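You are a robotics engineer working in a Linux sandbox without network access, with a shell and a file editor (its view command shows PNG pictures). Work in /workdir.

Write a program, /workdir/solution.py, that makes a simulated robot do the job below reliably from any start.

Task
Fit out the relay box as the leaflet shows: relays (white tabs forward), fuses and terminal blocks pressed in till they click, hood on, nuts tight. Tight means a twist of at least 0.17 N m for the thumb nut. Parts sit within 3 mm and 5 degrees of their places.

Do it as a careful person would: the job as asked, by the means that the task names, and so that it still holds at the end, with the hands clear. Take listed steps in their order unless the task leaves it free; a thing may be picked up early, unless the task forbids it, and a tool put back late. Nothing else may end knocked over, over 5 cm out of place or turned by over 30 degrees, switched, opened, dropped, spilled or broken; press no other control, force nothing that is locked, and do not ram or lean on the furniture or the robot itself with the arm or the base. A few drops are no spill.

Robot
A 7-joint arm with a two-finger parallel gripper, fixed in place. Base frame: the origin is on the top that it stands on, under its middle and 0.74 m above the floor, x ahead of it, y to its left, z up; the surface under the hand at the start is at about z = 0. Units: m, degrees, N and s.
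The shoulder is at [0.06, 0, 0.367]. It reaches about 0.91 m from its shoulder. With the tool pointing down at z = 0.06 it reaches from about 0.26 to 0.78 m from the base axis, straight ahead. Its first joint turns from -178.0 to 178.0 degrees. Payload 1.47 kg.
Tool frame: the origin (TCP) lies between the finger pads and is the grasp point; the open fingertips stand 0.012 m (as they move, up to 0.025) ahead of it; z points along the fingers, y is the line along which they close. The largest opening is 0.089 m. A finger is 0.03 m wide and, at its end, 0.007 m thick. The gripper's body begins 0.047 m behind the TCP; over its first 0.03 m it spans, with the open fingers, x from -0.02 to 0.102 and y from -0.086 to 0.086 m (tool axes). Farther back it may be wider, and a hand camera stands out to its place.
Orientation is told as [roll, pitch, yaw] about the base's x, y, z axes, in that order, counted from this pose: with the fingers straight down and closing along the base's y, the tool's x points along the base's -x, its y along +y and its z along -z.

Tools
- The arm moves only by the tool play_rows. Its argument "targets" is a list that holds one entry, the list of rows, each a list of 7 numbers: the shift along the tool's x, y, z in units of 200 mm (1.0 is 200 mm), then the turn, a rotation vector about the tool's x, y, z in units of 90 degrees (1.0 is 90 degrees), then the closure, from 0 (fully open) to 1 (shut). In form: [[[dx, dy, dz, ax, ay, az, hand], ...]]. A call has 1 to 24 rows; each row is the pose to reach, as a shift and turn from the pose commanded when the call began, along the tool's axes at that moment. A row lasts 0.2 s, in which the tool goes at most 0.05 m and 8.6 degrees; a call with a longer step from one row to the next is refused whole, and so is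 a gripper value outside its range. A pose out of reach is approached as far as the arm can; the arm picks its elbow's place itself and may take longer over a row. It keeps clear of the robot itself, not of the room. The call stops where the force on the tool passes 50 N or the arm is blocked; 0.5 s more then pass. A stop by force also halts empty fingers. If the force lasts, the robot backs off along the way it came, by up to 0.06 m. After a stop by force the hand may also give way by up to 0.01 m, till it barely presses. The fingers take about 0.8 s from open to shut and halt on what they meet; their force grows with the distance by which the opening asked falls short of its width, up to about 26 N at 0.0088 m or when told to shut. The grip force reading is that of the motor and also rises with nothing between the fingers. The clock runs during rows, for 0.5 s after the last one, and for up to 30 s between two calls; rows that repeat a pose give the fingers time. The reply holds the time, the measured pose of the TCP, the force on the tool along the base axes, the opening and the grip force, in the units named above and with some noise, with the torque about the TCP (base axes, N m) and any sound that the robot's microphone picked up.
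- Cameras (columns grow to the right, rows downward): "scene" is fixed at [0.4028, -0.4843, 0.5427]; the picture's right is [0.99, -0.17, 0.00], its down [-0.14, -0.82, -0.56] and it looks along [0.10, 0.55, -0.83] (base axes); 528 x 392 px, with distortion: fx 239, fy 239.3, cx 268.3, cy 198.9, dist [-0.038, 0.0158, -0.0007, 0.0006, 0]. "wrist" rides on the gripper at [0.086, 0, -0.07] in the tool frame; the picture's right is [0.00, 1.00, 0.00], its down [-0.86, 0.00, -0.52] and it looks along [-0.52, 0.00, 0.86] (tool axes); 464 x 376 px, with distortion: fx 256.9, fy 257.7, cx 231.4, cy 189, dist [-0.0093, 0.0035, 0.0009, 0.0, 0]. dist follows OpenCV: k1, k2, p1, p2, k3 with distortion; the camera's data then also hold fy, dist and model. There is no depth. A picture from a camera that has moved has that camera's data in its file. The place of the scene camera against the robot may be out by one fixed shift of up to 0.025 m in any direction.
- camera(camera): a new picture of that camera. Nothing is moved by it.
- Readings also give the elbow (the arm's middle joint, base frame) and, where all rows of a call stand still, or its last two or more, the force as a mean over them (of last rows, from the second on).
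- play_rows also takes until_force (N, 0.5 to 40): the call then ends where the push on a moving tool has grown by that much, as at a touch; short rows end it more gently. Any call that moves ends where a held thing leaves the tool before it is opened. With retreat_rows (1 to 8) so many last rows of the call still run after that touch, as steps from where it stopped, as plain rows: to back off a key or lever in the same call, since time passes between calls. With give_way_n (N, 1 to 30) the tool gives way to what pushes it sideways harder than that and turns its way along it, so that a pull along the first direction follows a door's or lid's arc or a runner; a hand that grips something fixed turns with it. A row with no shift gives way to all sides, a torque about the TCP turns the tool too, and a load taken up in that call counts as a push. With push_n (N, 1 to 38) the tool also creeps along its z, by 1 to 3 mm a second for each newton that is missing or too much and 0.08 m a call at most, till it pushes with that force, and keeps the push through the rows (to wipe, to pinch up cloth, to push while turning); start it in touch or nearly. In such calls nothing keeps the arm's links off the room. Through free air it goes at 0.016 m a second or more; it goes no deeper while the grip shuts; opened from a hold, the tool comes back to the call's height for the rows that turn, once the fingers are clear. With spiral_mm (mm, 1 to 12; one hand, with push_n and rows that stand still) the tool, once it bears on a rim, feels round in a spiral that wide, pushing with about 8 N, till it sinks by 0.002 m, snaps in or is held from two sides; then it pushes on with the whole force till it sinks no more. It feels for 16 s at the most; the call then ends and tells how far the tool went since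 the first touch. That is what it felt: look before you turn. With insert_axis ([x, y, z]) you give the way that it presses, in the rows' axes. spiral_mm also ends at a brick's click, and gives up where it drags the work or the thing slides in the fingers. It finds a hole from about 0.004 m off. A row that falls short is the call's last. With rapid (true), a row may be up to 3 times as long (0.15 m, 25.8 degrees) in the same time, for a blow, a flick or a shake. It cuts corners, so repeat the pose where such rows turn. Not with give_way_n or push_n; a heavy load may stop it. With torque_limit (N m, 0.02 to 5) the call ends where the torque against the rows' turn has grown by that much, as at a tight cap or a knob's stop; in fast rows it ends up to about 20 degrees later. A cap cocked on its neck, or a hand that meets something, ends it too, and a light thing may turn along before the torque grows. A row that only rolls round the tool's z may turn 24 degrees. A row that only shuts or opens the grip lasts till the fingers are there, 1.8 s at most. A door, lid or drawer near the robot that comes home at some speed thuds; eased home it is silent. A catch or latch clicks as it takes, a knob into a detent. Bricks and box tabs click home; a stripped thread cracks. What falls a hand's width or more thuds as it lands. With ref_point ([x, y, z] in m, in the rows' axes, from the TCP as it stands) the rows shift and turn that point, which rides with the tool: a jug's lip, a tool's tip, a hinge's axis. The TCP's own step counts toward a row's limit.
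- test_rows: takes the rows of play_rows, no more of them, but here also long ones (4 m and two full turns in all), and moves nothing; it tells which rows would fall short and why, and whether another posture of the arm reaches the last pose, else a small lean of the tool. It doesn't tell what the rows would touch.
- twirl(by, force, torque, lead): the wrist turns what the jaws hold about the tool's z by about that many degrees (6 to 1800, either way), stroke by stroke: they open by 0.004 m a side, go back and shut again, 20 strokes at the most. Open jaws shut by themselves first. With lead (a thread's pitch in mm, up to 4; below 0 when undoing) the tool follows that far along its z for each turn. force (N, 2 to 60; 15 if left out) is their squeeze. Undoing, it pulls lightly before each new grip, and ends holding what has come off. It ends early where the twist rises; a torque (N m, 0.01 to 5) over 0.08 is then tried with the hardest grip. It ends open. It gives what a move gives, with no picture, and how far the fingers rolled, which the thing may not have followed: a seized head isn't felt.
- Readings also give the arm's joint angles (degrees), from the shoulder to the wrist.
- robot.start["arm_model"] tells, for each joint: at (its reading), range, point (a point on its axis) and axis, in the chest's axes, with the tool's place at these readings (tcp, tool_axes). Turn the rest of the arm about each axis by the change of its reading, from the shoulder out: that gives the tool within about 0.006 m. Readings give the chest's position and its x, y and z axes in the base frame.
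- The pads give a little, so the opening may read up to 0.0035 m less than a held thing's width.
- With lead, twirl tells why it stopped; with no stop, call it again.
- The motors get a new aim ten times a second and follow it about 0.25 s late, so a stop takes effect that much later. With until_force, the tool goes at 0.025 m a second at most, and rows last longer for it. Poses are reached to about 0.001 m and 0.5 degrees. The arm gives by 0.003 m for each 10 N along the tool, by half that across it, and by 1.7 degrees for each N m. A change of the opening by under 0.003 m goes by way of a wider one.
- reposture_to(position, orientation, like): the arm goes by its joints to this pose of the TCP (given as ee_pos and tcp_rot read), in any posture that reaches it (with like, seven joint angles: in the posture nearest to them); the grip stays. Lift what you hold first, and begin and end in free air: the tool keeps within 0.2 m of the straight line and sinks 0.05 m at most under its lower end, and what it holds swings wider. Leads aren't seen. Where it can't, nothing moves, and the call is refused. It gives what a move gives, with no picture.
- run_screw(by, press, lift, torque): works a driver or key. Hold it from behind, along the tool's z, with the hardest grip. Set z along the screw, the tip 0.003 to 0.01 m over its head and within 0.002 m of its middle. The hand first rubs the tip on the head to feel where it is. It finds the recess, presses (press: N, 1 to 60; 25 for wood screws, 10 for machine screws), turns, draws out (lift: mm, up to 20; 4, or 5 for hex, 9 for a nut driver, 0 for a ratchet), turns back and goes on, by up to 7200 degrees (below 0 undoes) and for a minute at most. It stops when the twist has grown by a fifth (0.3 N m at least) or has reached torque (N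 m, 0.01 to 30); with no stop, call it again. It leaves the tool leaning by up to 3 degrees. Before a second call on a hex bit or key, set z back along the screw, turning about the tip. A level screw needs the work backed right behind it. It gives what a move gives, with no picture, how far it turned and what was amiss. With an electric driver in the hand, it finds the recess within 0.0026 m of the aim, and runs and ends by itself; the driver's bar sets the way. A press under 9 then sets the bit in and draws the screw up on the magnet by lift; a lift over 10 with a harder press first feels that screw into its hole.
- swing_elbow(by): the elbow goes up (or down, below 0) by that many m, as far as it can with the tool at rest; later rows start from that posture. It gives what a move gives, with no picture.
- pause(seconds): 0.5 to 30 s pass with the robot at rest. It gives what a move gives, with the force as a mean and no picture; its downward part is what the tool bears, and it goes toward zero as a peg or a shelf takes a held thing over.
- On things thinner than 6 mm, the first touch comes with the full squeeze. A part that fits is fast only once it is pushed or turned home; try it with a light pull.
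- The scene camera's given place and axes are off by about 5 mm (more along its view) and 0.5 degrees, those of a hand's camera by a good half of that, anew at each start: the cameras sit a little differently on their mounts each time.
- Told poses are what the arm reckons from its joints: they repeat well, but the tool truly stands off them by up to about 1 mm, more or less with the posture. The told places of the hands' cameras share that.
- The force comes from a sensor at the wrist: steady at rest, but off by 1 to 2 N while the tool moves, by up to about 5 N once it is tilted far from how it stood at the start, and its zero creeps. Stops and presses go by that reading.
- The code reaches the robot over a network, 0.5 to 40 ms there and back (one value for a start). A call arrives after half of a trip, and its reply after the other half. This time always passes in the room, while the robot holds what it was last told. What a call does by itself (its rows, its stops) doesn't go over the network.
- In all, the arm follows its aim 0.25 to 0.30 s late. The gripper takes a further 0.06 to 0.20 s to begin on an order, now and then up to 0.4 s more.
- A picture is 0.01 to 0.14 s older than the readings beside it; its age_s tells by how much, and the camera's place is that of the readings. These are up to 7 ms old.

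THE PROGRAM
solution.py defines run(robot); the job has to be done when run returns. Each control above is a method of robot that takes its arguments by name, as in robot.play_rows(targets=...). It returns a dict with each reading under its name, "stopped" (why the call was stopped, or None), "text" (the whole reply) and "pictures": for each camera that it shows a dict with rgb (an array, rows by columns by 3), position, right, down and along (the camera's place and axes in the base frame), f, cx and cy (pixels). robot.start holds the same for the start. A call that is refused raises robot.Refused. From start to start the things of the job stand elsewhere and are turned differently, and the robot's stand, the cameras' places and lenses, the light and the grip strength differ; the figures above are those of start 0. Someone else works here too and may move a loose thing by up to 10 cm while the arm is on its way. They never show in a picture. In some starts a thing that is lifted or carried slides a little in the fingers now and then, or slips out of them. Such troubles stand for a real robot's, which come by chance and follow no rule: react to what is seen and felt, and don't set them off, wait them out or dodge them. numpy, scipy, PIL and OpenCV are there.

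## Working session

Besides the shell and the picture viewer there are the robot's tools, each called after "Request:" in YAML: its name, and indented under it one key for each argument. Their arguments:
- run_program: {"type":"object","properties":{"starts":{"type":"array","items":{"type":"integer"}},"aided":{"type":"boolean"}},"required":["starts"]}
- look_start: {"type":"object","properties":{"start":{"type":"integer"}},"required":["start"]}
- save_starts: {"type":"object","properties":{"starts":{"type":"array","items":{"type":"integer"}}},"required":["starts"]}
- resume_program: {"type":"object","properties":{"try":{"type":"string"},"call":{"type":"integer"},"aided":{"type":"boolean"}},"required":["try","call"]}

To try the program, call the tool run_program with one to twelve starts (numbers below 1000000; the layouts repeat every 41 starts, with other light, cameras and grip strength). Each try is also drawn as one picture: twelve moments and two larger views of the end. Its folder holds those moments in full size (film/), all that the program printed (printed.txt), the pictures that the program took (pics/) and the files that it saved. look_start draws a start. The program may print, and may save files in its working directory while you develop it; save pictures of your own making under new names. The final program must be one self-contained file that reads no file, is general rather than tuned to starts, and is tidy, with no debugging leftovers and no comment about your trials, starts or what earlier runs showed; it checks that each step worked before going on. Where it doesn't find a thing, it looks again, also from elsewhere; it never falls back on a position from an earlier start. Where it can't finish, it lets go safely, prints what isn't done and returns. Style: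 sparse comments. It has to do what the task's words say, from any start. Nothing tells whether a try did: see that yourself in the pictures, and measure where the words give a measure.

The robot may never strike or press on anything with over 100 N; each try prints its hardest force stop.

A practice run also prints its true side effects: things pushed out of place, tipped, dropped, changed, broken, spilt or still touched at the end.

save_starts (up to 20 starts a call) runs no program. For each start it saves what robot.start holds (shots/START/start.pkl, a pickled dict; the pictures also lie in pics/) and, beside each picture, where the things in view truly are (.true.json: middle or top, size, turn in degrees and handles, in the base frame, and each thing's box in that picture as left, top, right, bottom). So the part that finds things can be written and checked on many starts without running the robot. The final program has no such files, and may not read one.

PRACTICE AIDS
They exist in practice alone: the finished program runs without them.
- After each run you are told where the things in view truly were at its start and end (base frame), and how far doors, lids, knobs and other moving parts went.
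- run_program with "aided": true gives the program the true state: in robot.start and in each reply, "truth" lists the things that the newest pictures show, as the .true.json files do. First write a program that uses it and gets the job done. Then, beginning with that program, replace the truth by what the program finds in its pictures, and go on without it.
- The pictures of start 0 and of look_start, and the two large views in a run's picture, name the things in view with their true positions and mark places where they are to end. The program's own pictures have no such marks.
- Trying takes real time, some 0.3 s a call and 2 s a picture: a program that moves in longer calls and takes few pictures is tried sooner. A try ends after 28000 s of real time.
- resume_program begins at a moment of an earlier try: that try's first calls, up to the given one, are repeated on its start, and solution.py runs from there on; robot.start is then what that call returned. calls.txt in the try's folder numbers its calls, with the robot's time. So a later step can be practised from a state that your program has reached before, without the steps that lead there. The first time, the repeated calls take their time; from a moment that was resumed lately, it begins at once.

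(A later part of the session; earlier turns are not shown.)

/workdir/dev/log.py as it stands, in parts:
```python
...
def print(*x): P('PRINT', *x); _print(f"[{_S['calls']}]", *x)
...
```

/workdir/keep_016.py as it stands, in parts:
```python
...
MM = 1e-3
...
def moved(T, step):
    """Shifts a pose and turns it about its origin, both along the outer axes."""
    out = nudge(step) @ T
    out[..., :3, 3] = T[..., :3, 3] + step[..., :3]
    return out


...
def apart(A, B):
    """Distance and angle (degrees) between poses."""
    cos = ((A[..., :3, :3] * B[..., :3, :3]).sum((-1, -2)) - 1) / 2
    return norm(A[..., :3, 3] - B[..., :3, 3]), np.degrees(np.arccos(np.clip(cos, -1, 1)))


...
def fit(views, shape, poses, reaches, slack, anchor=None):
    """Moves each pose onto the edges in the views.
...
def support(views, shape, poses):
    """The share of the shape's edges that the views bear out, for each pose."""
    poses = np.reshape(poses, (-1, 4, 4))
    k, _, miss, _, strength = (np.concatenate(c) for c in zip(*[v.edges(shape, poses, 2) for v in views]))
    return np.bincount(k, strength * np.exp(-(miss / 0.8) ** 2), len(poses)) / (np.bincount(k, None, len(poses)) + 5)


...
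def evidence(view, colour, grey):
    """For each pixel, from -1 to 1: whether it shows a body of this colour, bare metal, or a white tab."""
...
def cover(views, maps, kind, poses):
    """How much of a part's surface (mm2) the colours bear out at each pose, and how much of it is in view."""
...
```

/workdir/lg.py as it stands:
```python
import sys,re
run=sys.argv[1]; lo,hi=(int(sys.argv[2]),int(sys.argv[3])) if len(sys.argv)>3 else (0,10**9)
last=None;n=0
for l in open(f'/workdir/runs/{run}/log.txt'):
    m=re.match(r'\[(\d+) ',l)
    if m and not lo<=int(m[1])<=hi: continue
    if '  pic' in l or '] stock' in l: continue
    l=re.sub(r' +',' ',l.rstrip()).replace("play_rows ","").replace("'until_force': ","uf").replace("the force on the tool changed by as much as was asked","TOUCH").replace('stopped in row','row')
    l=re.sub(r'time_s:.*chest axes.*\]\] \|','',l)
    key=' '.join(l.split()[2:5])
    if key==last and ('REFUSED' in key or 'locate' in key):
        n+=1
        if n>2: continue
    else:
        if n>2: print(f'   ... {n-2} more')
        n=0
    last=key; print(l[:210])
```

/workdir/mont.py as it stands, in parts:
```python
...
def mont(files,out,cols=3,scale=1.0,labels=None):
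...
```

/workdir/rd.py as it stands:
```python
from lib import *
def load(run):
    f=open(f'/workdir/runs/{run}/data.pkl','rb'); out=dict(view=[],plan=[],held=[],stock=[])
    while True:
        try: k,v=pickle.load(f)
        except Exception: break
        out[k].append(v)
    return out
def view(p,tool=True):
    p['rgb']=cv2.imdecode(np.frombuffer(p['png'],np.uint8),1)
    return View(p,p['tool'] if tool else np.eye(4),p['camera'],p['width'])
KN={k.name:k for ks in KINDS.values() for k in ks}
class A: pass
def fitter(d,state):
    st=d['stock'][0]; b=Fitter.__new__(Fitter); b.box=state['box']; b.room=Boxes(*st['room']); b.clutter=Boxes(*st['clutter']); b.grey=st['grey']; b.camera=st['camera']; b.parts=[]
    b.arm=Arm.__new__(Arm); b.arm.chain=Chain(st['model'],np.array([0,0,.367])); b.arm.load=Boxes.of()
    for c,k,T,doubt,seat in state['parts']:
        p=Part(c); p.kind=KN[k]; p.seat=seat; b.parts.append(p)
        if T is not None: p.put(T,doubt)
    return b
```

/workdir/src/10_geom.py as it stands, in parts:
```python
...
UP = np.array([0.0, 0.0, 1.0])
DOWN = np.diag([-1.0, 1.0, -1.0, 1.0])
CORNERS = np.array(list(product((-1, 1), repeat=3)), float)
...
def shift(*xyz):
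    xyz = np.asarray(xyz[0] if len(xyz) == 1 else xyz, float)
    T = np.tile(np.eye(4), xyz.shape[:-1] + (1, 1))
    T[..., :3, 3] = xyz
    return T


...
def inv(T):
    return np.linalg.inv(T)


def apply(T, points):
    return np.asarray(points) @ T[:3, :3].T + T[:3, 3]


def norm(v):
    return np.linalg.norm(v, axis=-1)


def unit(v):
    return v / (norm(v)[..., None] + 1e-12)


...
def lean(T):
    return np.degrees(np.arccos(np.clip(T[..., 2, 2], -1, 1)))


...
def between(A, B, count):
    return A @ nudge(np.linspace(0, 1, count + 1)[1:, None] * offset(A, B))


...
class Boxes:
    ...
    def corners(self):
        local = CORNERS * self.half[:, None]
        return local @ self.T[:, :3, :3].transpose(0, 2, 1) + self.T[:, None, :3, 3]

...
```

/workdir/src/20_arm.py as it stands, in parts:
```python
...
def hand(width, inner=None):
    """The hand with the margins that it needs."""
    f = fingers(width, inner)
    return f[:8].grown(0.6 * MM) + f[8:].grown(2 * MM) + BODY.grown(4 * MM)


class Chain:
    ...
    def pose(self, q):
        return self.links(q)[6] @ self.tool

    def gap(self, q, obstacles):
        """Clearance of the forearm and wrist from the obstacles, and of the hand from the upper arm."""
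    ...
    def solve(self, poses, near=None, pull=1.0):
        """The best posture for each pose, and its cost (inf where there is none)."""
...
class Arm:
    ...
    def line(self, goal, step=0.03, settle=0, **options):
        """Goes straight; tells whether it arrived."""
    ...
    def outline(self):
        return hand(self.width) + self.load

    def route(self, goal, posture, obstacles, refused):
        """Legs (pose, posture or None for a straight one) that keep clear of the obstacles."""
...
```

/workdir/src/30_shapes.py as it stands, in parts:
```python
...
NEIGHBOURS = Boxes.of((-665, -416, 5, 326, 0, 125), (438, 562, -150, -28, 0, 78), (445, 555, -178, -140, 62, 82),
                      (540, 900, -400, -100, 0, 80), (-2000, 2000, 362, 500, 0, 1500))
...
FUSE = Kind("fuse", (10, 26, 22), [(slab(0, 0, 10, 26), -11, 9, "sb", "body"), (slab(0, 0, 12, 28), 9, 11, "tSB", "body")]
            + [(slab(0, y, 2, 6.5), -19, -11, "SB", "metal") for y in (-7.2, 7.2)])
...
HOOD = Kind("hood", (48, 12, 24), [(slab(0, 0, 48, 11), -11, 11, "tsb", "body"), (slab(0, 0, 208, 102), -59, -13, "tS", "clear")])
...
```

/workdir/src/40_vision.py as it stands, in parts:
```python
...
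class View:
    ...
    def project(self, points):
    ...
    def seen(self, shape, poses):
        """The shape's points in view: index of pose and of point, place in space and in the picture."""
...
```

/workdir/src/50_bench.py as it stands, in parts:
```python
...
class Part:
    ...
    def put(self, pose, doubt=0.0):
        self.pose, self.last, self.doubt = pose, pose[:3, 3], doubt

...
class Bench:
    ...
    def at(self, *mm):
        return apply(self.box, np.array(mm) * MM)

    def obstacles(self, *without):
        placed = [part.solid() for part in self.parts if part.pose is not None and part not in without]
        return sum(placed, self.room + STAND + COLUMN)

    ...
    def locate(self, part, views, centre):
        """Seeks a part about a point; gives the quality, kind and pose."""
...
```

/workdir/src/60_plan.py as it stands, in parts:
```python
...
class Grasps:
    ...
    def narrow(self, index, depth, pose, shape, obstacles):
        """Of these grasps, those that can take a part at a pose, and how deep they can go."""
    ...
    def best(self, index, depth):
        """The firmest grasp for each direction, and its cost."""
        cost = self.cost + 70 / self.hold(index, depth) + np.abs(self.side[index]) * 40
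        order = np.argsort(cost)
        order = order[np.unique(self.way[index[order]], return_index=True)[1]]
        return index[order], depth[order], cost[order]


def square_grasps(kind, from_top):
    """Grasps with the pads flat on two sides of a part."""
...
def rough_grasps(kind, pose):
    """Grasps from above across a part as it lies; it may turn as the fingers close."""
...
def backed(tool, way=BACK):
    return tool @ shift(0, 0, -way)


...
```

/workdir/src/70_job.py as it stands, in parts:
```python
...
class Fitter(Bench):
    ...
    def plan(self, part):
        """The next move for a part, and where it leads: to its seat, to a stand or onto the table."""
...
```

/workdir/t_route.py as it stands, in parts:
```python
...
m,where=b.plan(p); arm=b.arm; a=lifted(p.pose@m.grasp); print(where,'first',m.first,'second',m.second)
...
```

```bash
cd /workdir; export OMP_NUM_THREADS=1 OPENBLAS_NUM_THREADS=1; python lg.py 016_start43 586 592; python lg.py 016_start46 668 690; cat > t_slide.py <<'E'
from rd import *
np.set_printoptions(precision=1)
def mid(k,T): return apply(T,(k.corners.max(0)+k.corners.min(0))/2)
for run in sys.argv[1:]:
    d=load(run)
    for i,h in enumerate(d['held']):
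        p=d['view'][h['n']]; k=KN[h['kind']]; tool=p['tool']
        t=min((t for t in p['truth'] if 'size' in t and (t['size'][0]<.05 or 'hood' in t['name'])),key=lambda t:norm(mid(k,tool@h['prior'])-t['centre']))
        e0=(np.array(t['centre'])-mid(k,tool@h['prior']))@tool[:3,:3]*1e3; e1=(np.array(t['centre'])-mid(k,tool@h['found']))@tool[:3,:3]*1e3
        a0=t['tilt']-lean(tool@h['prior']); a1=t['tilt']-lean(tool@h['found'])
        if norm(e0)>2.2 or norm(e1)>2.2 or abs(a0)>3: print(run[-2:],i,p['call'],h['colour'],'g',-tool[2,:3],'true-prior',e0,'%.0f'%a0,'| true-found',e1,'%.0f'%a1)
E
python t_slide.py 016_start4{2,3,5,6,7,9}
```

```text
[586 989s] in hand [0. 0. 0. 0. 0. 0.] w24.0
[588 992s] {uf3} [-86.8 17.4 116.6] F [ 0.2 -0.1 0.3] w24.0
[589 993s] {uf3} [-86.2 17.3 114.3] F [ 0.2 -0.4 0.8] w24.0 row 5: TOUCH; th
[590 995s] pause {'seconds': 0.8} [-86.2 17.3 114.3] F [ 0. -0.3 0.4] w24.0
[591 1015s] twirl {'by': 1800, 'force': 15, 'torque': 0.25, 'lead': 1.0} [-85.6 18.8 114. ] F [ 0. -0.2 0.4] w0.0 the grip shut on nothing [310.0, 2]
[591 1015s] proud 9.2 off [ 1.3 1.8 9.2 -0.6 -0.1 -129.9]
[668 1205s] locate black nut q0.67 [-119. -140. 17.] lean 0 2 from 1
[668 1205s] PLAN black nut seat c8 w24+8 tilt 0/0 [-119. -140. 17.] -> [87. 17. 84.]
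[673 1214s] shown black nut 0.77 s0.73 [-0.2 0.3 0. 0. 0. 0. ]
[675 1217s] {uf4} [-119.2 -139.3 37.6] F [-0.1 -0.2 0.3] w32.8
[677 1220s] took w25.0 [ 0.3 0. -0. -0.2 0. -0.1]
[679 1221s] REFUSED reposture_to it found no way there; nothing moved [-72.2 15.7 95.6 158.4 144.7 -27.7 -51.2] [ 3.3 13.6 -3.2 134.1 1.3 32.3 14. ]
[680 1221s] test every row is in reach [-72.2 15.7 95.6 158.4 144.7 -27.7 -51.2]
[681 1223s] {} [ 18.6 15.6 129.7] F [-0.1 0.1 0.5] w24.6 row 8: the force on the tool passed its limit at 50 N (the readi
[681 1223s] swing False [-54. 27. 69. 142. 107. -16. -51.] [ 3. 14. -3. 134. 1. 32. 14.]
[681 1223s] PRINT black nut: row 8: the force on the tool passed its limit at 50 N (the readings are from after the stop); the commanded pose is now the measured one
[682 1224s] pause {'seconds': 1} [ 18.7 15.1 129.6] F [-0.3 -0.1 0.6] w24.6
[684 1226s] REFUSED reposture_to it found no way there; nothing moved [-68.7 34.8 87.1 138. 116.8 -29.9 -63.3] [-60. 14.4 19.7 141.8 57. 13.2 -14. ]
[685 1226s] test every row is in reach [-68.7 34.8 87.1 138. 116.8 -29.9 -63.3]
[687 1234s] {uf3} [ 218.2 -261.1 34.4] F [0.3 0. 0.4] w24.6
[688 1235s] {uf3} [ 218.7 -261.5 30.2] F [0.5 0. 2. ] w24.6 row 3: TOUCH; th
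42 6 162 red g [-0.8  0.   0.6] true-prior [-0.5  0.7 -0.7] -0 | true-found [ 1.7  0.6 -6.2] -10
42 8 219 red g [-0.8  0.   0.6] true-prior [-0.5 -0.2 -0.8] -0 | true-found [-0.7 -0.2 -2.7] -6
42 22 535 green g [-0.8  0.   0.6] true-prior [ 0.2 -0.  -0.2] -0 | true-found [ 0.2  0.  -4.8] -14
42 23 542 green g [-0.6  0.   0.8] true-prior [ 0.6  0.5 -5.1] 14 | true-found [ 0.6  0.5 -5.1] 14
42 24 549 green g [-0.6  0.   0.8] true-prior [ 1.1  0.2 -5.3] 13 | true-found [ 1.1  0.2 -5.3] 13
42 25 556 green g [-0.6  0.   0.8] true-prior [ 0.4  0.5 -5.1] 13 | true-found [ 0.4  0.5 -5.1] 13
43 7 182 yellow g [0. 0. 1.] true-prior [ 1.   0.4 -1.4] -3 | true-found [ 1.   0.4 -1.4] -3
43 8 206 yellow g [-0.8  0.   0.6] true-prior [ 0.2  0.2 -0.7] -0 | true-found [-0.3  0.2 -2.4] -6
43 10 248 purple g [-0.8 -0.   0.6] true-prior [-0.1  0.   0.1] -0 | true-found [-5.9  0.   6.7] -6
43 11 255 purple g [-0.7  0.   0.7] true-prior [-2.1 -0.2  9.2] 8 | true-found [-4.3 -0.3  6.8] -2
43 12 262 purple g [-0.5  0.   0.8] true-prior [-1.3  0.3  6.7] 10 | true-found [-1.3  0.3  6.7] 10
43 13 268 purple g [-0.6 -0.   0.8] true-prior [-1.2  0.2  6.9] 9 | true-found [-1.2  0.2  6.9] 9
43 23 510 hood g [-0. -0.  1.] true-prior [0.  0.2 0.3] -0 | true-found [-6.6  1.2  4.6] -1
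43 24 516 hood g [-0. -0.  1.] true-prior [-6.4  1.9  4.2] -1 | true-found [-6.4  1.9  4.2] -1
43 25 522 hood g [-0. -0.  1.] true-prior [-6.1  1.7  4. ] -1 | true-found [-6.1  1.7  4. ] -1
43 26 528 hood g [-0. -0.  1.] true-prior [-6.1  0.7  3.4] -1 | true-found [-6.1  0.7  3.4] -1
43 27 554 hood g [-0.  0.  1.] true-prior [-0.7  0.3  1.2] 1 | true-found [-2.8  1.   4.7] -1
43 28 560 hood g [ 0. -0.  1.] true-prior [-1.7  0.8  3.2] -0 | true-found [-1.9  0.1  1.6] 0
45 0 33 blue g [-0.  0.  1.] true-prior [1.5 0.3 4.4] 1 | true-found [ 0.3  0.2 -0.1] 0
45 6 184 red g [-0. -0.  1.] true-prior [-1.4 -0.6  3.7] 1 | true-found [-0.2 -0.6 -0.5] 1
45 11 318 white g [-0. -0.  1.] true-prior [ 0.1 -0.9  0.7] -3 | true-found [ 2.3 -0.7 -1.6] 3
45 18 462 hood g [-0.  0.  1.] true-prior [-0.2  0.8 -0.3] 1 | true-found [-2.6  1.   3.7] -0
45 19 469 hood g [-0. -0.  1.] true-prior [-3.1  0.1  2.8] 1 | true-found [-3.1  0.1  2.8] 1
45 21 518 black g [-0. -0.  1.] true-prior [-0.4  0.2 -0.3] 3 | true-found [-1.3  0.3  2.1] 2
46 0 33 blue g [-0. -0.  1.] true-prior [0.1 0.3 2.8] 1 | true-found [0.4 0.3 0.4] 0
46 12 298 white g [-0.8  0.   0.6] true-prior [ 0.5 -0.3  0.2] -0 | true-found [ 1.7 -0.4 -4. ] -7
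46 13 305 white g [-0.7  0.   0.7] true-prior [ 1.6 -0.5 -4. ] 7 | true-found [ 1.6 -0.5 -4. ] 7
46 14 312 white g [-0.7 -0.   0.7] true-prior [ 2.   0.  -3.6] 6 | true-found [ 2.   0.  -3.6] 6
46 15 319 white g [-0.7  0.   0.7] true-prior [ 1.8 -0.3 -3.9] 7 | true-found [ 1.8 -0.3 -3.9] 7
46 16 356 white g [-0.8 -0.   0.6] true-prior [ 0.6 -0.1  0.5] -0 | true-found [ 1.6 -0.1 -4. ] -8
46 17 363 white g [-0.7 -0.   0.7] true-prior [ 1.1 -0.4 -4.3] 6 | true-found [ 1.1 -0.4 -4.3] 6
46 18 370 white g [-0.7 -0.   0.7] true-prior [ 1.4  0.1 -4.8] 6 | true-found [ 1.4  0.1 -4.8] 6
46 19 377 white g [-0.7 -0.   0.7] true-prior [ 1.1 -0.2 -4.5] 7 | true-found [ 1.1 -0.2 -4.5] 7
46 20 410 white g [-0.8  0.   0.6] true-prior [0.3 0.1 0.7] 1 | true-found [ 1.7  0.1 -4.1] -6
46 21 417 white g [-0.7  0.   0.7] true-prior [ 0.9  0.3 -4.2] 7 | true-found [ 0.9  0.3 -4.2] 7
46 29 622 hood g [ 0. -0.  1.] true-prior [ 1.1 -0.8 -1.8] 1 | true-found [ 1.1 -0.8 -1.8] 1
47 8 278 purple g [ 0.6 -0.   0.8] true-prior [ 0.7 -0.2  2.2] -0 | true-found [-0.5 -0.2  0.5] -1
49 6 207 purple g [-0.8 -0.   0.6] true-prior [-0.   0.1 -0.4] 1 | true-found [ 2.   0.2 -8.6] -17
49 9 282 white g [-0.8  0.   0.6] true-prior [-0.6 -0.7 -0.6] 1 | true-found [-2.2 -0.7 -0.4] -7
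```

```bash
cd /workdir; export OMP_NUM_THREADS=1 OPENBLAS_NUM_THREADS=1; cat > t_held.py <<'E'
from rd import *
ims=[]; D={}; L=[]
for a in sys.argv[2:]:
    s,i=a.split(':'); d=D.setdefault(s,None) or load(f'{sys.argv[1]}_start{s}'); D[s]=d; h=d['held'][int(i)]
    v=view(d['view'][h['n']],False); k=KN[h['kind']]; T=h['prior']
    c=v.project(T[:3,3]); o=np.clip(v.image,0,255).astype(np.uint8)[:,:,::-1]; s=3.0 if k is not HOOD else 1.2; r=np.array([126,165])/s
    M=np.array([[s,0,-(c[0]-r[0])*s],[0,s,-(c[1]-r[1])*s]],float)
    o=cv2.warpAffine(o,M,(252,330),flags=cv2.INTER_CUBIC)
    for T,col in ((h['found'],(0,255,255)),(h['prior'],(255,0,255))):
        for q in (v.seen(k.shape,T[None])[3]-c+r)*s: cv2.circle(o,(int(q[0]*16),int(q[1]*16)),14,col,-1,cv2.LINE_AA,4)
    ims.append(o); L.append(a)
mont(ims,'v/m.png',5,1,L)
E
python t_held.py 016 42:6 42:22 43:10 46:12 49:6 43:23 45:18 45:0 45:6 45:21
```

```text
(no output)
```

View /workdir/v/m.png

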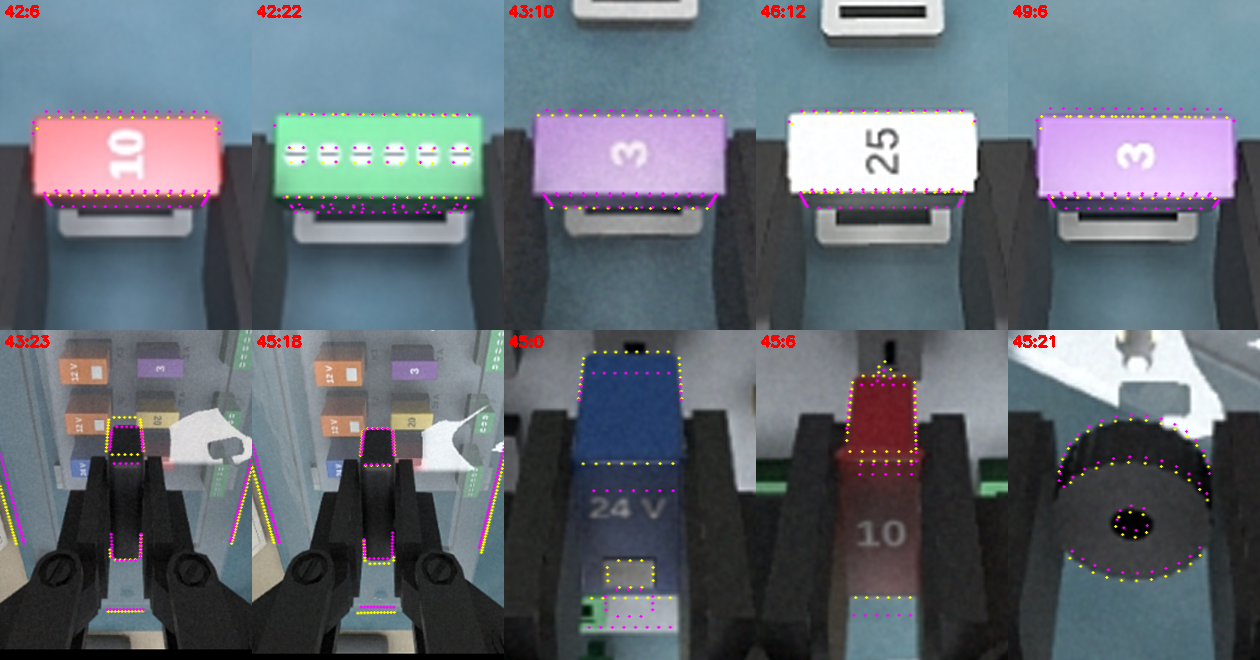

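```bash
cd /workdir; export OMP_NUM_THREADS=1 OPENBLAS_NUM_THREADS=1; cat > t_hit.py <<'E'
from rd import *
np.set_printoptions(precision=0)
d=load('016_start46'); st=[s for s in d['plan'] if s['call']==668][0]; b=fitter(d,st); p=b.parts[st['part']]; ch=b.arm.chain; ob=b.obstacles(p)
q0=np.array([-72.2,15.7,95.6,158.4,144.7,-27.7,-51.2]); q1=np.array([3.3,13.6,-3.2,134.1,1.3,32.3,14.])
for q in [*np.linspace(q0,q1,11),np.array([-54,27,69,142,107,-16,-51.])]:
    T=ch.pose(q); print(q,apply(inv(b.box),T[:3,3])*1e3,'tilt %.0f'%lean(T@DOWN),'gap %.0f %.0f'%(hand(.025).gap(T,ob,.05)[0]*1e3,ch.gap(q,ob)*1e3))
E
python t_hit.py; python lg.py 016_start47 120 146;  python lg.py 016_start49 150 190
```

```text
[-72.  16.  96. 158. 145. -28. -51.] [-120. -140.  130.] tilt 0 gap 44 63
[-65.  15.  86. 156. 130. -22. -45.] [-72. -99. 122.] tilt 8 gap 37 84
[-57.  15.  76. 154. 116. -16. -38.] [-33. -57. 121.] tilt 15 gap 24 95
[-50.  15.  66. 151. 102. -10. -32.] [ -3. -17. 124.] tilt 21 gap 7 109
[-42.  15.  56. 149.  87.  -4. -25.] [ 18.  18. 129.] tilt 24 gap -1 122
[-34.  15.  46. 146.  73.   2. -19.] [ 31.  45. 134.] tilt 26 gap 9 125
[-27.  14.  36. 144.  59.   8. -12.] [ 39.  63. 137.] tilt 25 gap 25 127
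[-19.  14.  26. 141.  44.  14.  -6.] [ 44.  69. 139.] tilt 22 gap 29 129
[-12.  14.  17. 139.  30.  20.   1.] [ 52.  62. 139.] tilt 17 gap 26 129
[ -4.  14.   7. 137.  16.  26.   7.] [ 65.  45. 140.] tilt 9 gap 27 129
[  3.  14.  -3. 134.   1.  32.  14.] [ 87.  17. 145.] tilt 0 gap 34 129
[-54.  27.  69. 142. 107. -16. -51.] [ 16.  17. 129.] tilt 24 gap -0 112
[120 207s] shown orange relay 0.9 s0.76 [ 0.2 0.1 -0. -0. 0. -0.6]
[122 210s] {uf4} [ 84.3 -153.4 50.9] F [ 0.7 0.2 -0.3] w23.9
[124 213s] took w16.1 [ 0.3 0. -0. -0. 0.2 0.2]
[127 216s] in hand [ 0.5 0.1 -2. 0.1 0.1 -0. ] w16.1
[129 219s] {uf3} [-18.1 42.5 80.5] F [ 0.3 0.1 -0.5] w16.1
[130 225s] {'push_n': 25, 'spiral_mm': 4} [-18.3 43.4 71.9] F [-0.2 0. 0.2] w16.1 row 3: it sank and bears again, or is held from two sides; the c snap [-0.0004, -0.0002, -0.0058]
[138 234s] locate red fuse q0.77 [134. -51.9 15.5] lean 96 2 from 0
[138 234s] shown 4-way block 0.01 s0.38 [0. 0. 0. 0. 0. 0.]
[138 234s] locate green 6 q0.36 [148.3 102.5 24.1] lean 0 2 from 8
[138 234s] locate purple fuse q0.81 [168.2 -77.9 13.6] lean 87 2 from 0
[138 234s] PLAN red fuse stand c13 w28+8 tilt 41/55 [134. -51.9 15.5] -> [265. -20. 28.]
[139 242s] PRINT red fuse: no clear way
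[144 247s] locate red fuse q0.76 [134.2 -52.1 15.1] lean 95 2 from 1
[144 247s] PLAN red fuse stand c13 w28+8 tilt 40/55 [134.2 -52.1 15.1] -> [265. -20. 28.]
[145 250s] PRINT red fuse: no clear way
[154 264s] locate yellow fuse q0.68 [416.6 -68.5 9.1] lean 89 2 from 1
[154 264s] PLAN yellow fuse anyhow c10 w30+8 tilt 18/18 [416.6 -68.5 9.1] -> [ 220. -260. 9.3]
[159 272s] shown yellow fuse 0.97 s0.68 [ 0. 0. -0. -0. 0. -0.3]
[161 276s] {uf4} [406.2 -68.7 37.4] F [ 0.1 0. -0.3] w38.2
[164 280s] PRINT yellow fuse: the grasp missed
[170 286s] locate yellow fuse q0.48 [415.7 -79. 4.9] lean 87 2 from 11
[173 291s] locate yellow fuse q0.59 [415.6 -79. 5. ] lean 87 3 from 11
[173 291s] PRINT yellow fuse: no way to grasp it
[178 298s] locate yellow fuse q0.71 [415.9 -79.3 5. ] lean 87 2 from 0
[178 298s] PRINT yellow fuse: no way to grasp it
[186 312s] locate yellow fuse q0.51 [415.8 -79.2 4.8] lean 87 2 from 0
[189 317s] locate yellow fuse q0.58 [415.7 -79.2 4.8] lean 87 3 from 0
[189 317s] PRINT yellow fuse: no way to grasp it
```

```bash
cd /workdir; export OMP_NUM_THREADS=1 OPENBLAS_NUM_THREADS=1; cat t_route.py; cat > t_49.py <<'E'
from rd import *
d=load('016_start49'); st=[s for s in d['plan'] if s['call']==154][0]; b=fitter(d,st); p=b.parts[st['part']]
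V=[view(v) for v in d['view'] if 174<=v['call']<=178]; q,k,T=b.locate(p,V,b.at(415.9,-79.3,5)); p.put(T,.0005); print(q,(inv(b.box)@T).round(2))
pickle.dump(T,open('/tmp/T49.pkl','wb'))
ob=b.obstacles(p)
for g in square_grasps(FUSE,False)+rough_grasps(FUSE,T):
    out=[]
    for spare in (.008,.0045):
        shape=hand(g.width+spare,g.width); i,dep=g.narrow(np.arange(len(g.way)),g.deepest,T,shape,ob)
        if len(i): i,dep,c=g.best(i,dep); tools=T@g.at(i,dep); _,cost=b.arm.chain.solve(tools); out.append((len(i),round(float(cost.min()),1)))
    print(round(g.width*1e3),out,end=' | ')
ims=[]
for v in V[:2]+[view([v for v in d['view'] if v['call']>=159][0])]:
    im=np.clip(v.image,0,255).astype(np.uint8)[:,:,::-1].copy()
    for c in NEIGHBOURS[1:3].at(b.box).corners():
        uv=v.project(c)
        for i,j in product(range(8),repeat=2):
            if np.abs(CORNERS[i]-CORNERS[j]).sum()==2 and np.abs(uv[[i,j]]).max()<2900: cv2.line(im,tuple(uv[i].astype(int)),tuple(uv[j].astype(int)),(255,0,255),1)
    ims.append(im)
mont(ims,'v/m.png',3,1)
E
python t_49.py
```

```text
from rd import *
d=load(sys.argv[1]); st=[p for p in d['plan'] if p['call']==int(sys.argv[2])][0]; b=fitter(d,st); p=b.parts[st['part']]
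m,where=b.plan(p); arm=b.arm; a=lifted(p.pose@m.grasp); print(where,'first',m.first,'second',m.second)
arm.aim=a; arm.joints=arm.chain.solve(a,m.first,10)[0][0]; arm.width=m.width; held=inv(m.grasp); arm.load=p.kind.shape.solid.at(held).grown(MM); p.pose=None
g=raised(m.goal@m.grasp); print('from',a[:3,3]*1e3,arm.joints,'to',g[:3,3]*1e3,'ends',arm.outline().gap([a,g],b.obstacles(),.02)*1e3, arm.chain.gap(np.array([arm.joints,m.second]),b.obstacles())*1e3)
R=[]
for n in range(3):
    t=time.time(); legs=arm.route(g,m.second,b.obstacles(),R); print('route %.1f'%(time.time()-t)); q0=arm.joints
    for T,q in legs:
        print('   ',T[:3,3]*1e3,'tilt %.0f'%lean(T@DOWN),q)
        if q is None: q0=arm.chain.solve(T,q0,20)[0][0]
        else: pair=np.r_[q0,q]; q0=q
    R.append(pair)
0.710481814817501 [[-0.01  0.99  0.14  0.42]
 [-0.05 -0.14  0.99 -0.08]
 [ 1.   -0.    0.05  0.  ]
 [ 0.    0.    0.    1.  ]]
28 [] | 12 [] | 30 [] | 36 [] | 38 [] | 39 [] | 36 [] | 32 [] | 28 [] | 32 [] | 36 [] | 39 [] | 38 [] | 36 [] | 
```

View /workdir/v/m.png

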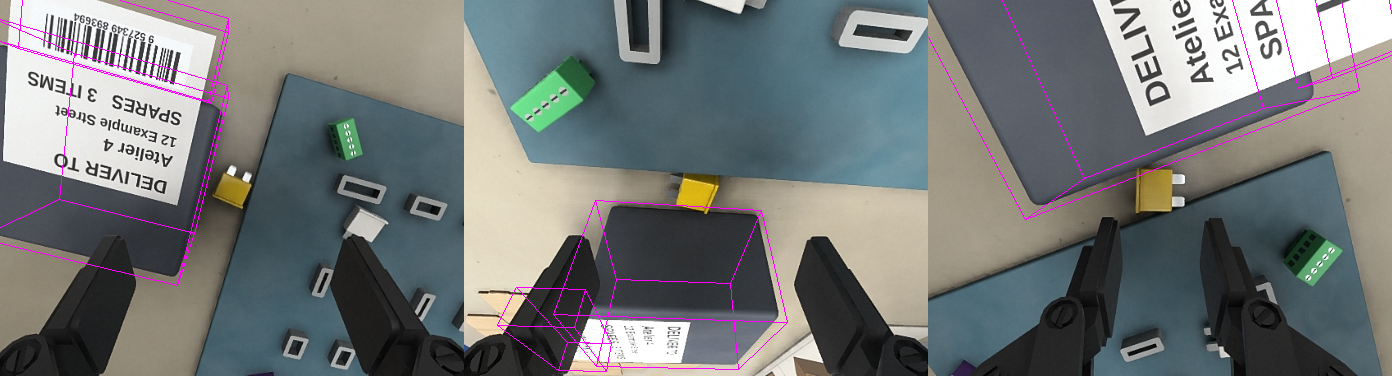

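```bash
cd /workdir; export OMP_NUM_THREADS=1 OPENBLAS_NUM_THREADS=1; cat > t_47.py <<'E'
from rd import *
np.set_printoptions(precision=0)
d=load('016_start47'); st=[s for s in d['plan'] if s['call']==138][0]; b=fitter(d,st); p=b.parts[st['part']]
print([(t['name'],t['size'],apply(inv(b.box),t['centre']).round(4).tolist()) for v in d['view'] for t in v['truth'] if 'feeder' in t['name']][:1])
m,w=b.plan(p); arm=b.arm; ob=b.obstacles(); ch=arm.chain
v=[v for v in d['view'] if v['call']<=138][-1]; arm.aim=v['tool']; arm.width=m.opening; arm.joints=ch.solve(arm.aim)[0][0]
g=backed(p.pose@m.grasp); print(arm.joints,m.first,g[:3,3]*1e3,arm.outline().gap([arm.aim,g],ob,.03)*1e3,ch.gap(np.array([arm.joints,m.first]),ob)*1e3)
out=unit((g[:3,3]-ch.points[0])*[1,1,0])
for h,a in ((0.13, 0), (0.18, 0), (0.15, 0.07), (0.24, 0), (0.2, -0.08), (0.22, 0.12), (0.08, 0.12), (0.32, 0.04)):
    T=shift(a*out+max(h-g[2,3],0)*UP)@g; q,c=ch.solve(T,m.first,20); print(h,a,q,c,ch.gap(q[0],ob)*1e3,arm.outline().gap(between(g,T,10),ob,.02).min()*1e3)
try: print([(T[:3,3]*1e3,q) for T,q in arm.route(g,m.first,ob,[])])
except Trouble as e: print(e)
E
python t_47.py; python lg.py 016_start47 52 80 | cut -c1-150;  python lg.py 016_start47 245 262 | cut -c1-170
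```

```text
[('label feeder', [0.12, 0.118, 0.075], [0.4996, -0.0888, 0.0375])]
[-37.  14. -13. 149. -25.  24. -46.] [-120.   42.   13.  146.  -98.  -31.  170.] [ 208. -286.   68.] [19. 19.] [97. 75.]
0.13 0 [[-173.   34.   87.  165.   42.   11.   54.]] [50.] 59.16092766383108 20.0
0.18 0 [[-13. -48. -89. 168. -23.  19. 106.]] [47.] 29.64691962080509 20.0
0.15 0.07 [[-167.   54.   72.  153.  -41.   15.  122.]] [28.] 94.23920736021199 20.0
0.24 0 [[-28. -49. -65. 167.  -5.  31. 102.]] [44.] -9.120674414936914 20.0
0.2 -0.08 [[-49. -64. -77. 179. -33.  42. 106.]] [50.] -76.63324755412206 20.0
0.22 0.12 [[-166.   52.   85.  146.  -28.   24.  122.]] [31.] 94.3043862117737 20.0
0.08 0.12 [[-148.   64.   55.  139.  -55.   10.  130.]] [22.] 85.75937398303336 0.2679604778418575
0.32 0.04 [[-24. -49. -56. 155.  -1.  41. 110.]] [44.] 0.9392220502330156 20.0
no clear way
[56 108s] locate blue relay q0.78 [228.2 -87.5 29.4] lean 0 2 from 1
[56 108s] PLAN blue relay seat c5 w16+8 tilt 0/0 [228.2 -87.5 29.4] -> [-54. 43. 51.]
[59 114s] shown blue relay 0.91 s0.63 [-0.1 0. -0. -0. 0. -0.5]
[61 117s] {uf4} [228.2 -87.7 50.4] F [ 0.1 0. -0.3] w24.4
[63 120s] took w16.1 [ 0.2 0. -0.3 0.2 -0.1 -0. ]
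[65 122s] reposture_to {} [228.1 -87.4 129.7] F [ 0.1 -0.2 -0.7] w0.0 the held thing left the tool; the commanded pose is now the measured one
[65 122s] swing False [-110. -16. 48. 168. 27. 25. 13.] [-48. 31. 3. 113. -2. 36. 46.]
[65 122s] PRINT blue relay: the held thing left the tool; the commanded pose is now the measured one
[66 123s] pause {'seconds': 1} [228.1 -87.4 129.7] F [-0.1 0.1 -0.6] w0.0
[71 131s] locate blue relay q0.75 [229.9 -85.9 30. ] lean 0 2 from 5
[75 136s] locate blue relay q0.74 [229.9 -86.2 29.9] lean 0 2 from 0
[75 136s] PLAN blue relay seat c5 w16+8 tilt 0/0 [229.9 -86.2 29.9] -> [-54. 43. 51.]
[79 141s] shown blue relay 0.96 s0.69 [-0.1 -0.2 -0. -0. -0. 0.3]
[247 388s] in hand [0. 0. 0. 0. 0. 0.] w11.5
[249 390s] {uf3} [-17.9 -3.4 75.6] F [ 0.4 -0.2 -0.5] w11.5
[250 398s] {'push_n': 25, 'spiral_mm': 4} [-18.3 -3.1 63.1] F [ 0.4 -0.1 0.4] w11.5 row 3: it sank and bears again, or is held from two sides; the c snap [0.0002, -0.0001
[258 407s] locate purple fuse q0.78 [234.1 -55. 13.2] lean 87 2 from 1
[258 407s] PLAN purple fuse stand c12 w28+8 tilt 37/50 [234.1 -55. 13.2] -> [165. -20. 28.]
[259 410s] PRINT purple fuse: no clear way
```

```bash
cd /workdir; export OMP_NUM_THREADS=1 OPENBLAS_NUM_THREADS=1
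cat > t_h0.py <<'E'
from rd import *
np.set_printoptions(precision=1)
def mid(k,T): return apply(T,(k.corners.max(0)+k.corners.min(0))/2)
def est(v,kind,held,colour,grey,g):
    maps=[evidence(v,colour,grey)]
    ray=unit(held[:3,3]-v.eye); across=np.cross(ray,[0,1,0]); down=g*[1,0,1]
    way=unit(down) if abs(unit(down)@across)>.5 else across*np.sign(across[2])
    s=np.arange(-6,12.1,.5)*MM
    line=shift(s[:,None]*way)@held
    slides=np.array(list(product(range(-6,7,3),[0],range(-6,10,3),[0],range(-24,25,8),[0])))
    starts=moved(np.repeat(held[None],len(slides),0),slides*np.repeat([MM,np.pi/180],3))
    free=fit([v],kind.shape,starts,(5,4,3,2,1.5),(0.001,0.0003,0.001,0.01,0.04,0.005),starts)
    poses=np.concatenate([line,free]); gained,total=cover([v],maps,kind,poses); w,a=apart(poses,held)
    merit=support([v],kind.shape,poses)+gained/(total.max()+50)/2-w*15-a/250
    i=merit[:len(s)].argmax(); j=len(s)+merit[len(s):].argmax()
    return s[i]*1e3,poses[i],merit[j]-merit[i],poses[j],merit[i]
for run in sys.argv[1:]:
    d=load(run); last=-99
    for i,h in enumerate(d['held']):
        p=d['view'][h['n']]; k=KN[h['kind']]; tool=p['tool']
        first=p['call']-last>9; last=p['call']
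        if not first or k is HOOD: continue
        t=min((t for t in p['truth'] if 'size' in t and (t['size'][0]<.05)),key=lambda t:norm(mid(k,tool@h['prior'])-t['centre']))
        s,T,gain,F,m=est(view(p,False),k,h['prior'],h['colour'],p['grey'],-tool[2,:3])
        e=[(np.array(t['centre'])-mid(k,tool@X))@tool[:3,:3]*1e3 for X in (h['prior'],T,F)]
        if abs(s)>1.2 or gain>.2 or norm(e[0])>2: print(run[-2:],i,h['colour'],'g%.1f'%-tool[2,0],'s',s,'m%.2f gain %.2f'%(m,gain),*[x[[0,2]] for x in e],'%.0f'%apart(F,h['prior'])[1])
E
python t_h0.py 016_start4{2,3,5,6,7,9}
```

```text
42 0 blue g-0.0 s -1.5 m0.79 gain 0.30 [-0.4  0.2] [-0.4  1.7] [ 2.  -2.2] 0
42 2 blue g0.0 s -1.5 m0.74 gain 0.08 [-0.1  0.3] [-0.1  1.8] [-0.6  2.1] 0
42 16 white g-0.3 s 0.0 m0.74 gain 0.21 [-0.2  0.2] [-0.2  0.2] [ 2.6 -3.6] 1
42 31 black g-0.0 s -1.5 m0.96 gain 0.06 [-0.6 -0.2] [-0.6  1.3] [0.1 0.5] 1
43 4 red g-0.1 s -1.0 m0.84 gain 0.23 [-0.2 -0.8] [-0.3  0.2] [ 2.5 -2.2] 1
43 7 yellow g0.0 s -1.5 m0.64 gain 0.19 [ 1.  -1.4] [1.  0.1] [ 3. -3.] 3
43 16 white g-0.7 s -0.5 m0.83 gain 0.23 [-0.   0.7] [0.4 1. ] [ 2.4 -1.7] 0
45 0 blue g-0.0 s 5.5 m0.85 gain 0.06 [1.5 4.4] [ 1.5 -1.1] [ 1.5 -1.4] 1
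45 6 red g-0.0 s 3.5 m0.92 gain 0.03 [-1.4  3.7] [-1.4  0.2] [ 1.  -1.8] 0
45 11 white g-0.0 s -0.5 m0.72 gain 0.21 [0.1 0.7] [0.1 1.2] [ 3.5 -3. ] 6
45 13 white g-0.0 s 2.0 m0.59 gain 0.12 [-0.2  2.2] [-0.2  0.2] [ 0.6 -0.5] 0
45 21 black g-0.0 s -1.5 m0.94 gain 0.05 [-0.4 -0.3] [-0.4  1.2] [-0.1  0.8] 0
46 0 blue g-0.0 s 1.5 m0.65 gain 0.12 [0.1 2.8] [0.1 1.3] [ 1.5 -1. ] 1
46 28 green g-0.0 s -1.5 m0.89 gain 0.13 [ 0.  -0.4] [0.  1.1] [ 2.2 -1.6] 0
47 4 orange g0.0 s -1.5 m0.79 gain 0.10 [-0.6 -0.6] [-0.6  0.9] [0.1 0.1] 0
47 8 purple g0.6 s 2.0 m0.97 gain 0.13 [0.7 2.2] [-0.5  0.7] [ 0.8 -0.7] 1
49 0 blue g0.0 s -0.5 m0.77 gain 0.28 [-0.5  0.1] [-0.5  0.6] [ 1.4 -2. ] 2
49 3 orange g-0.0 s 0.0 m0.90 gain 0.25 [0.3 0.2] [0.3 0.2] [ 2.1 -2.3] 2
```

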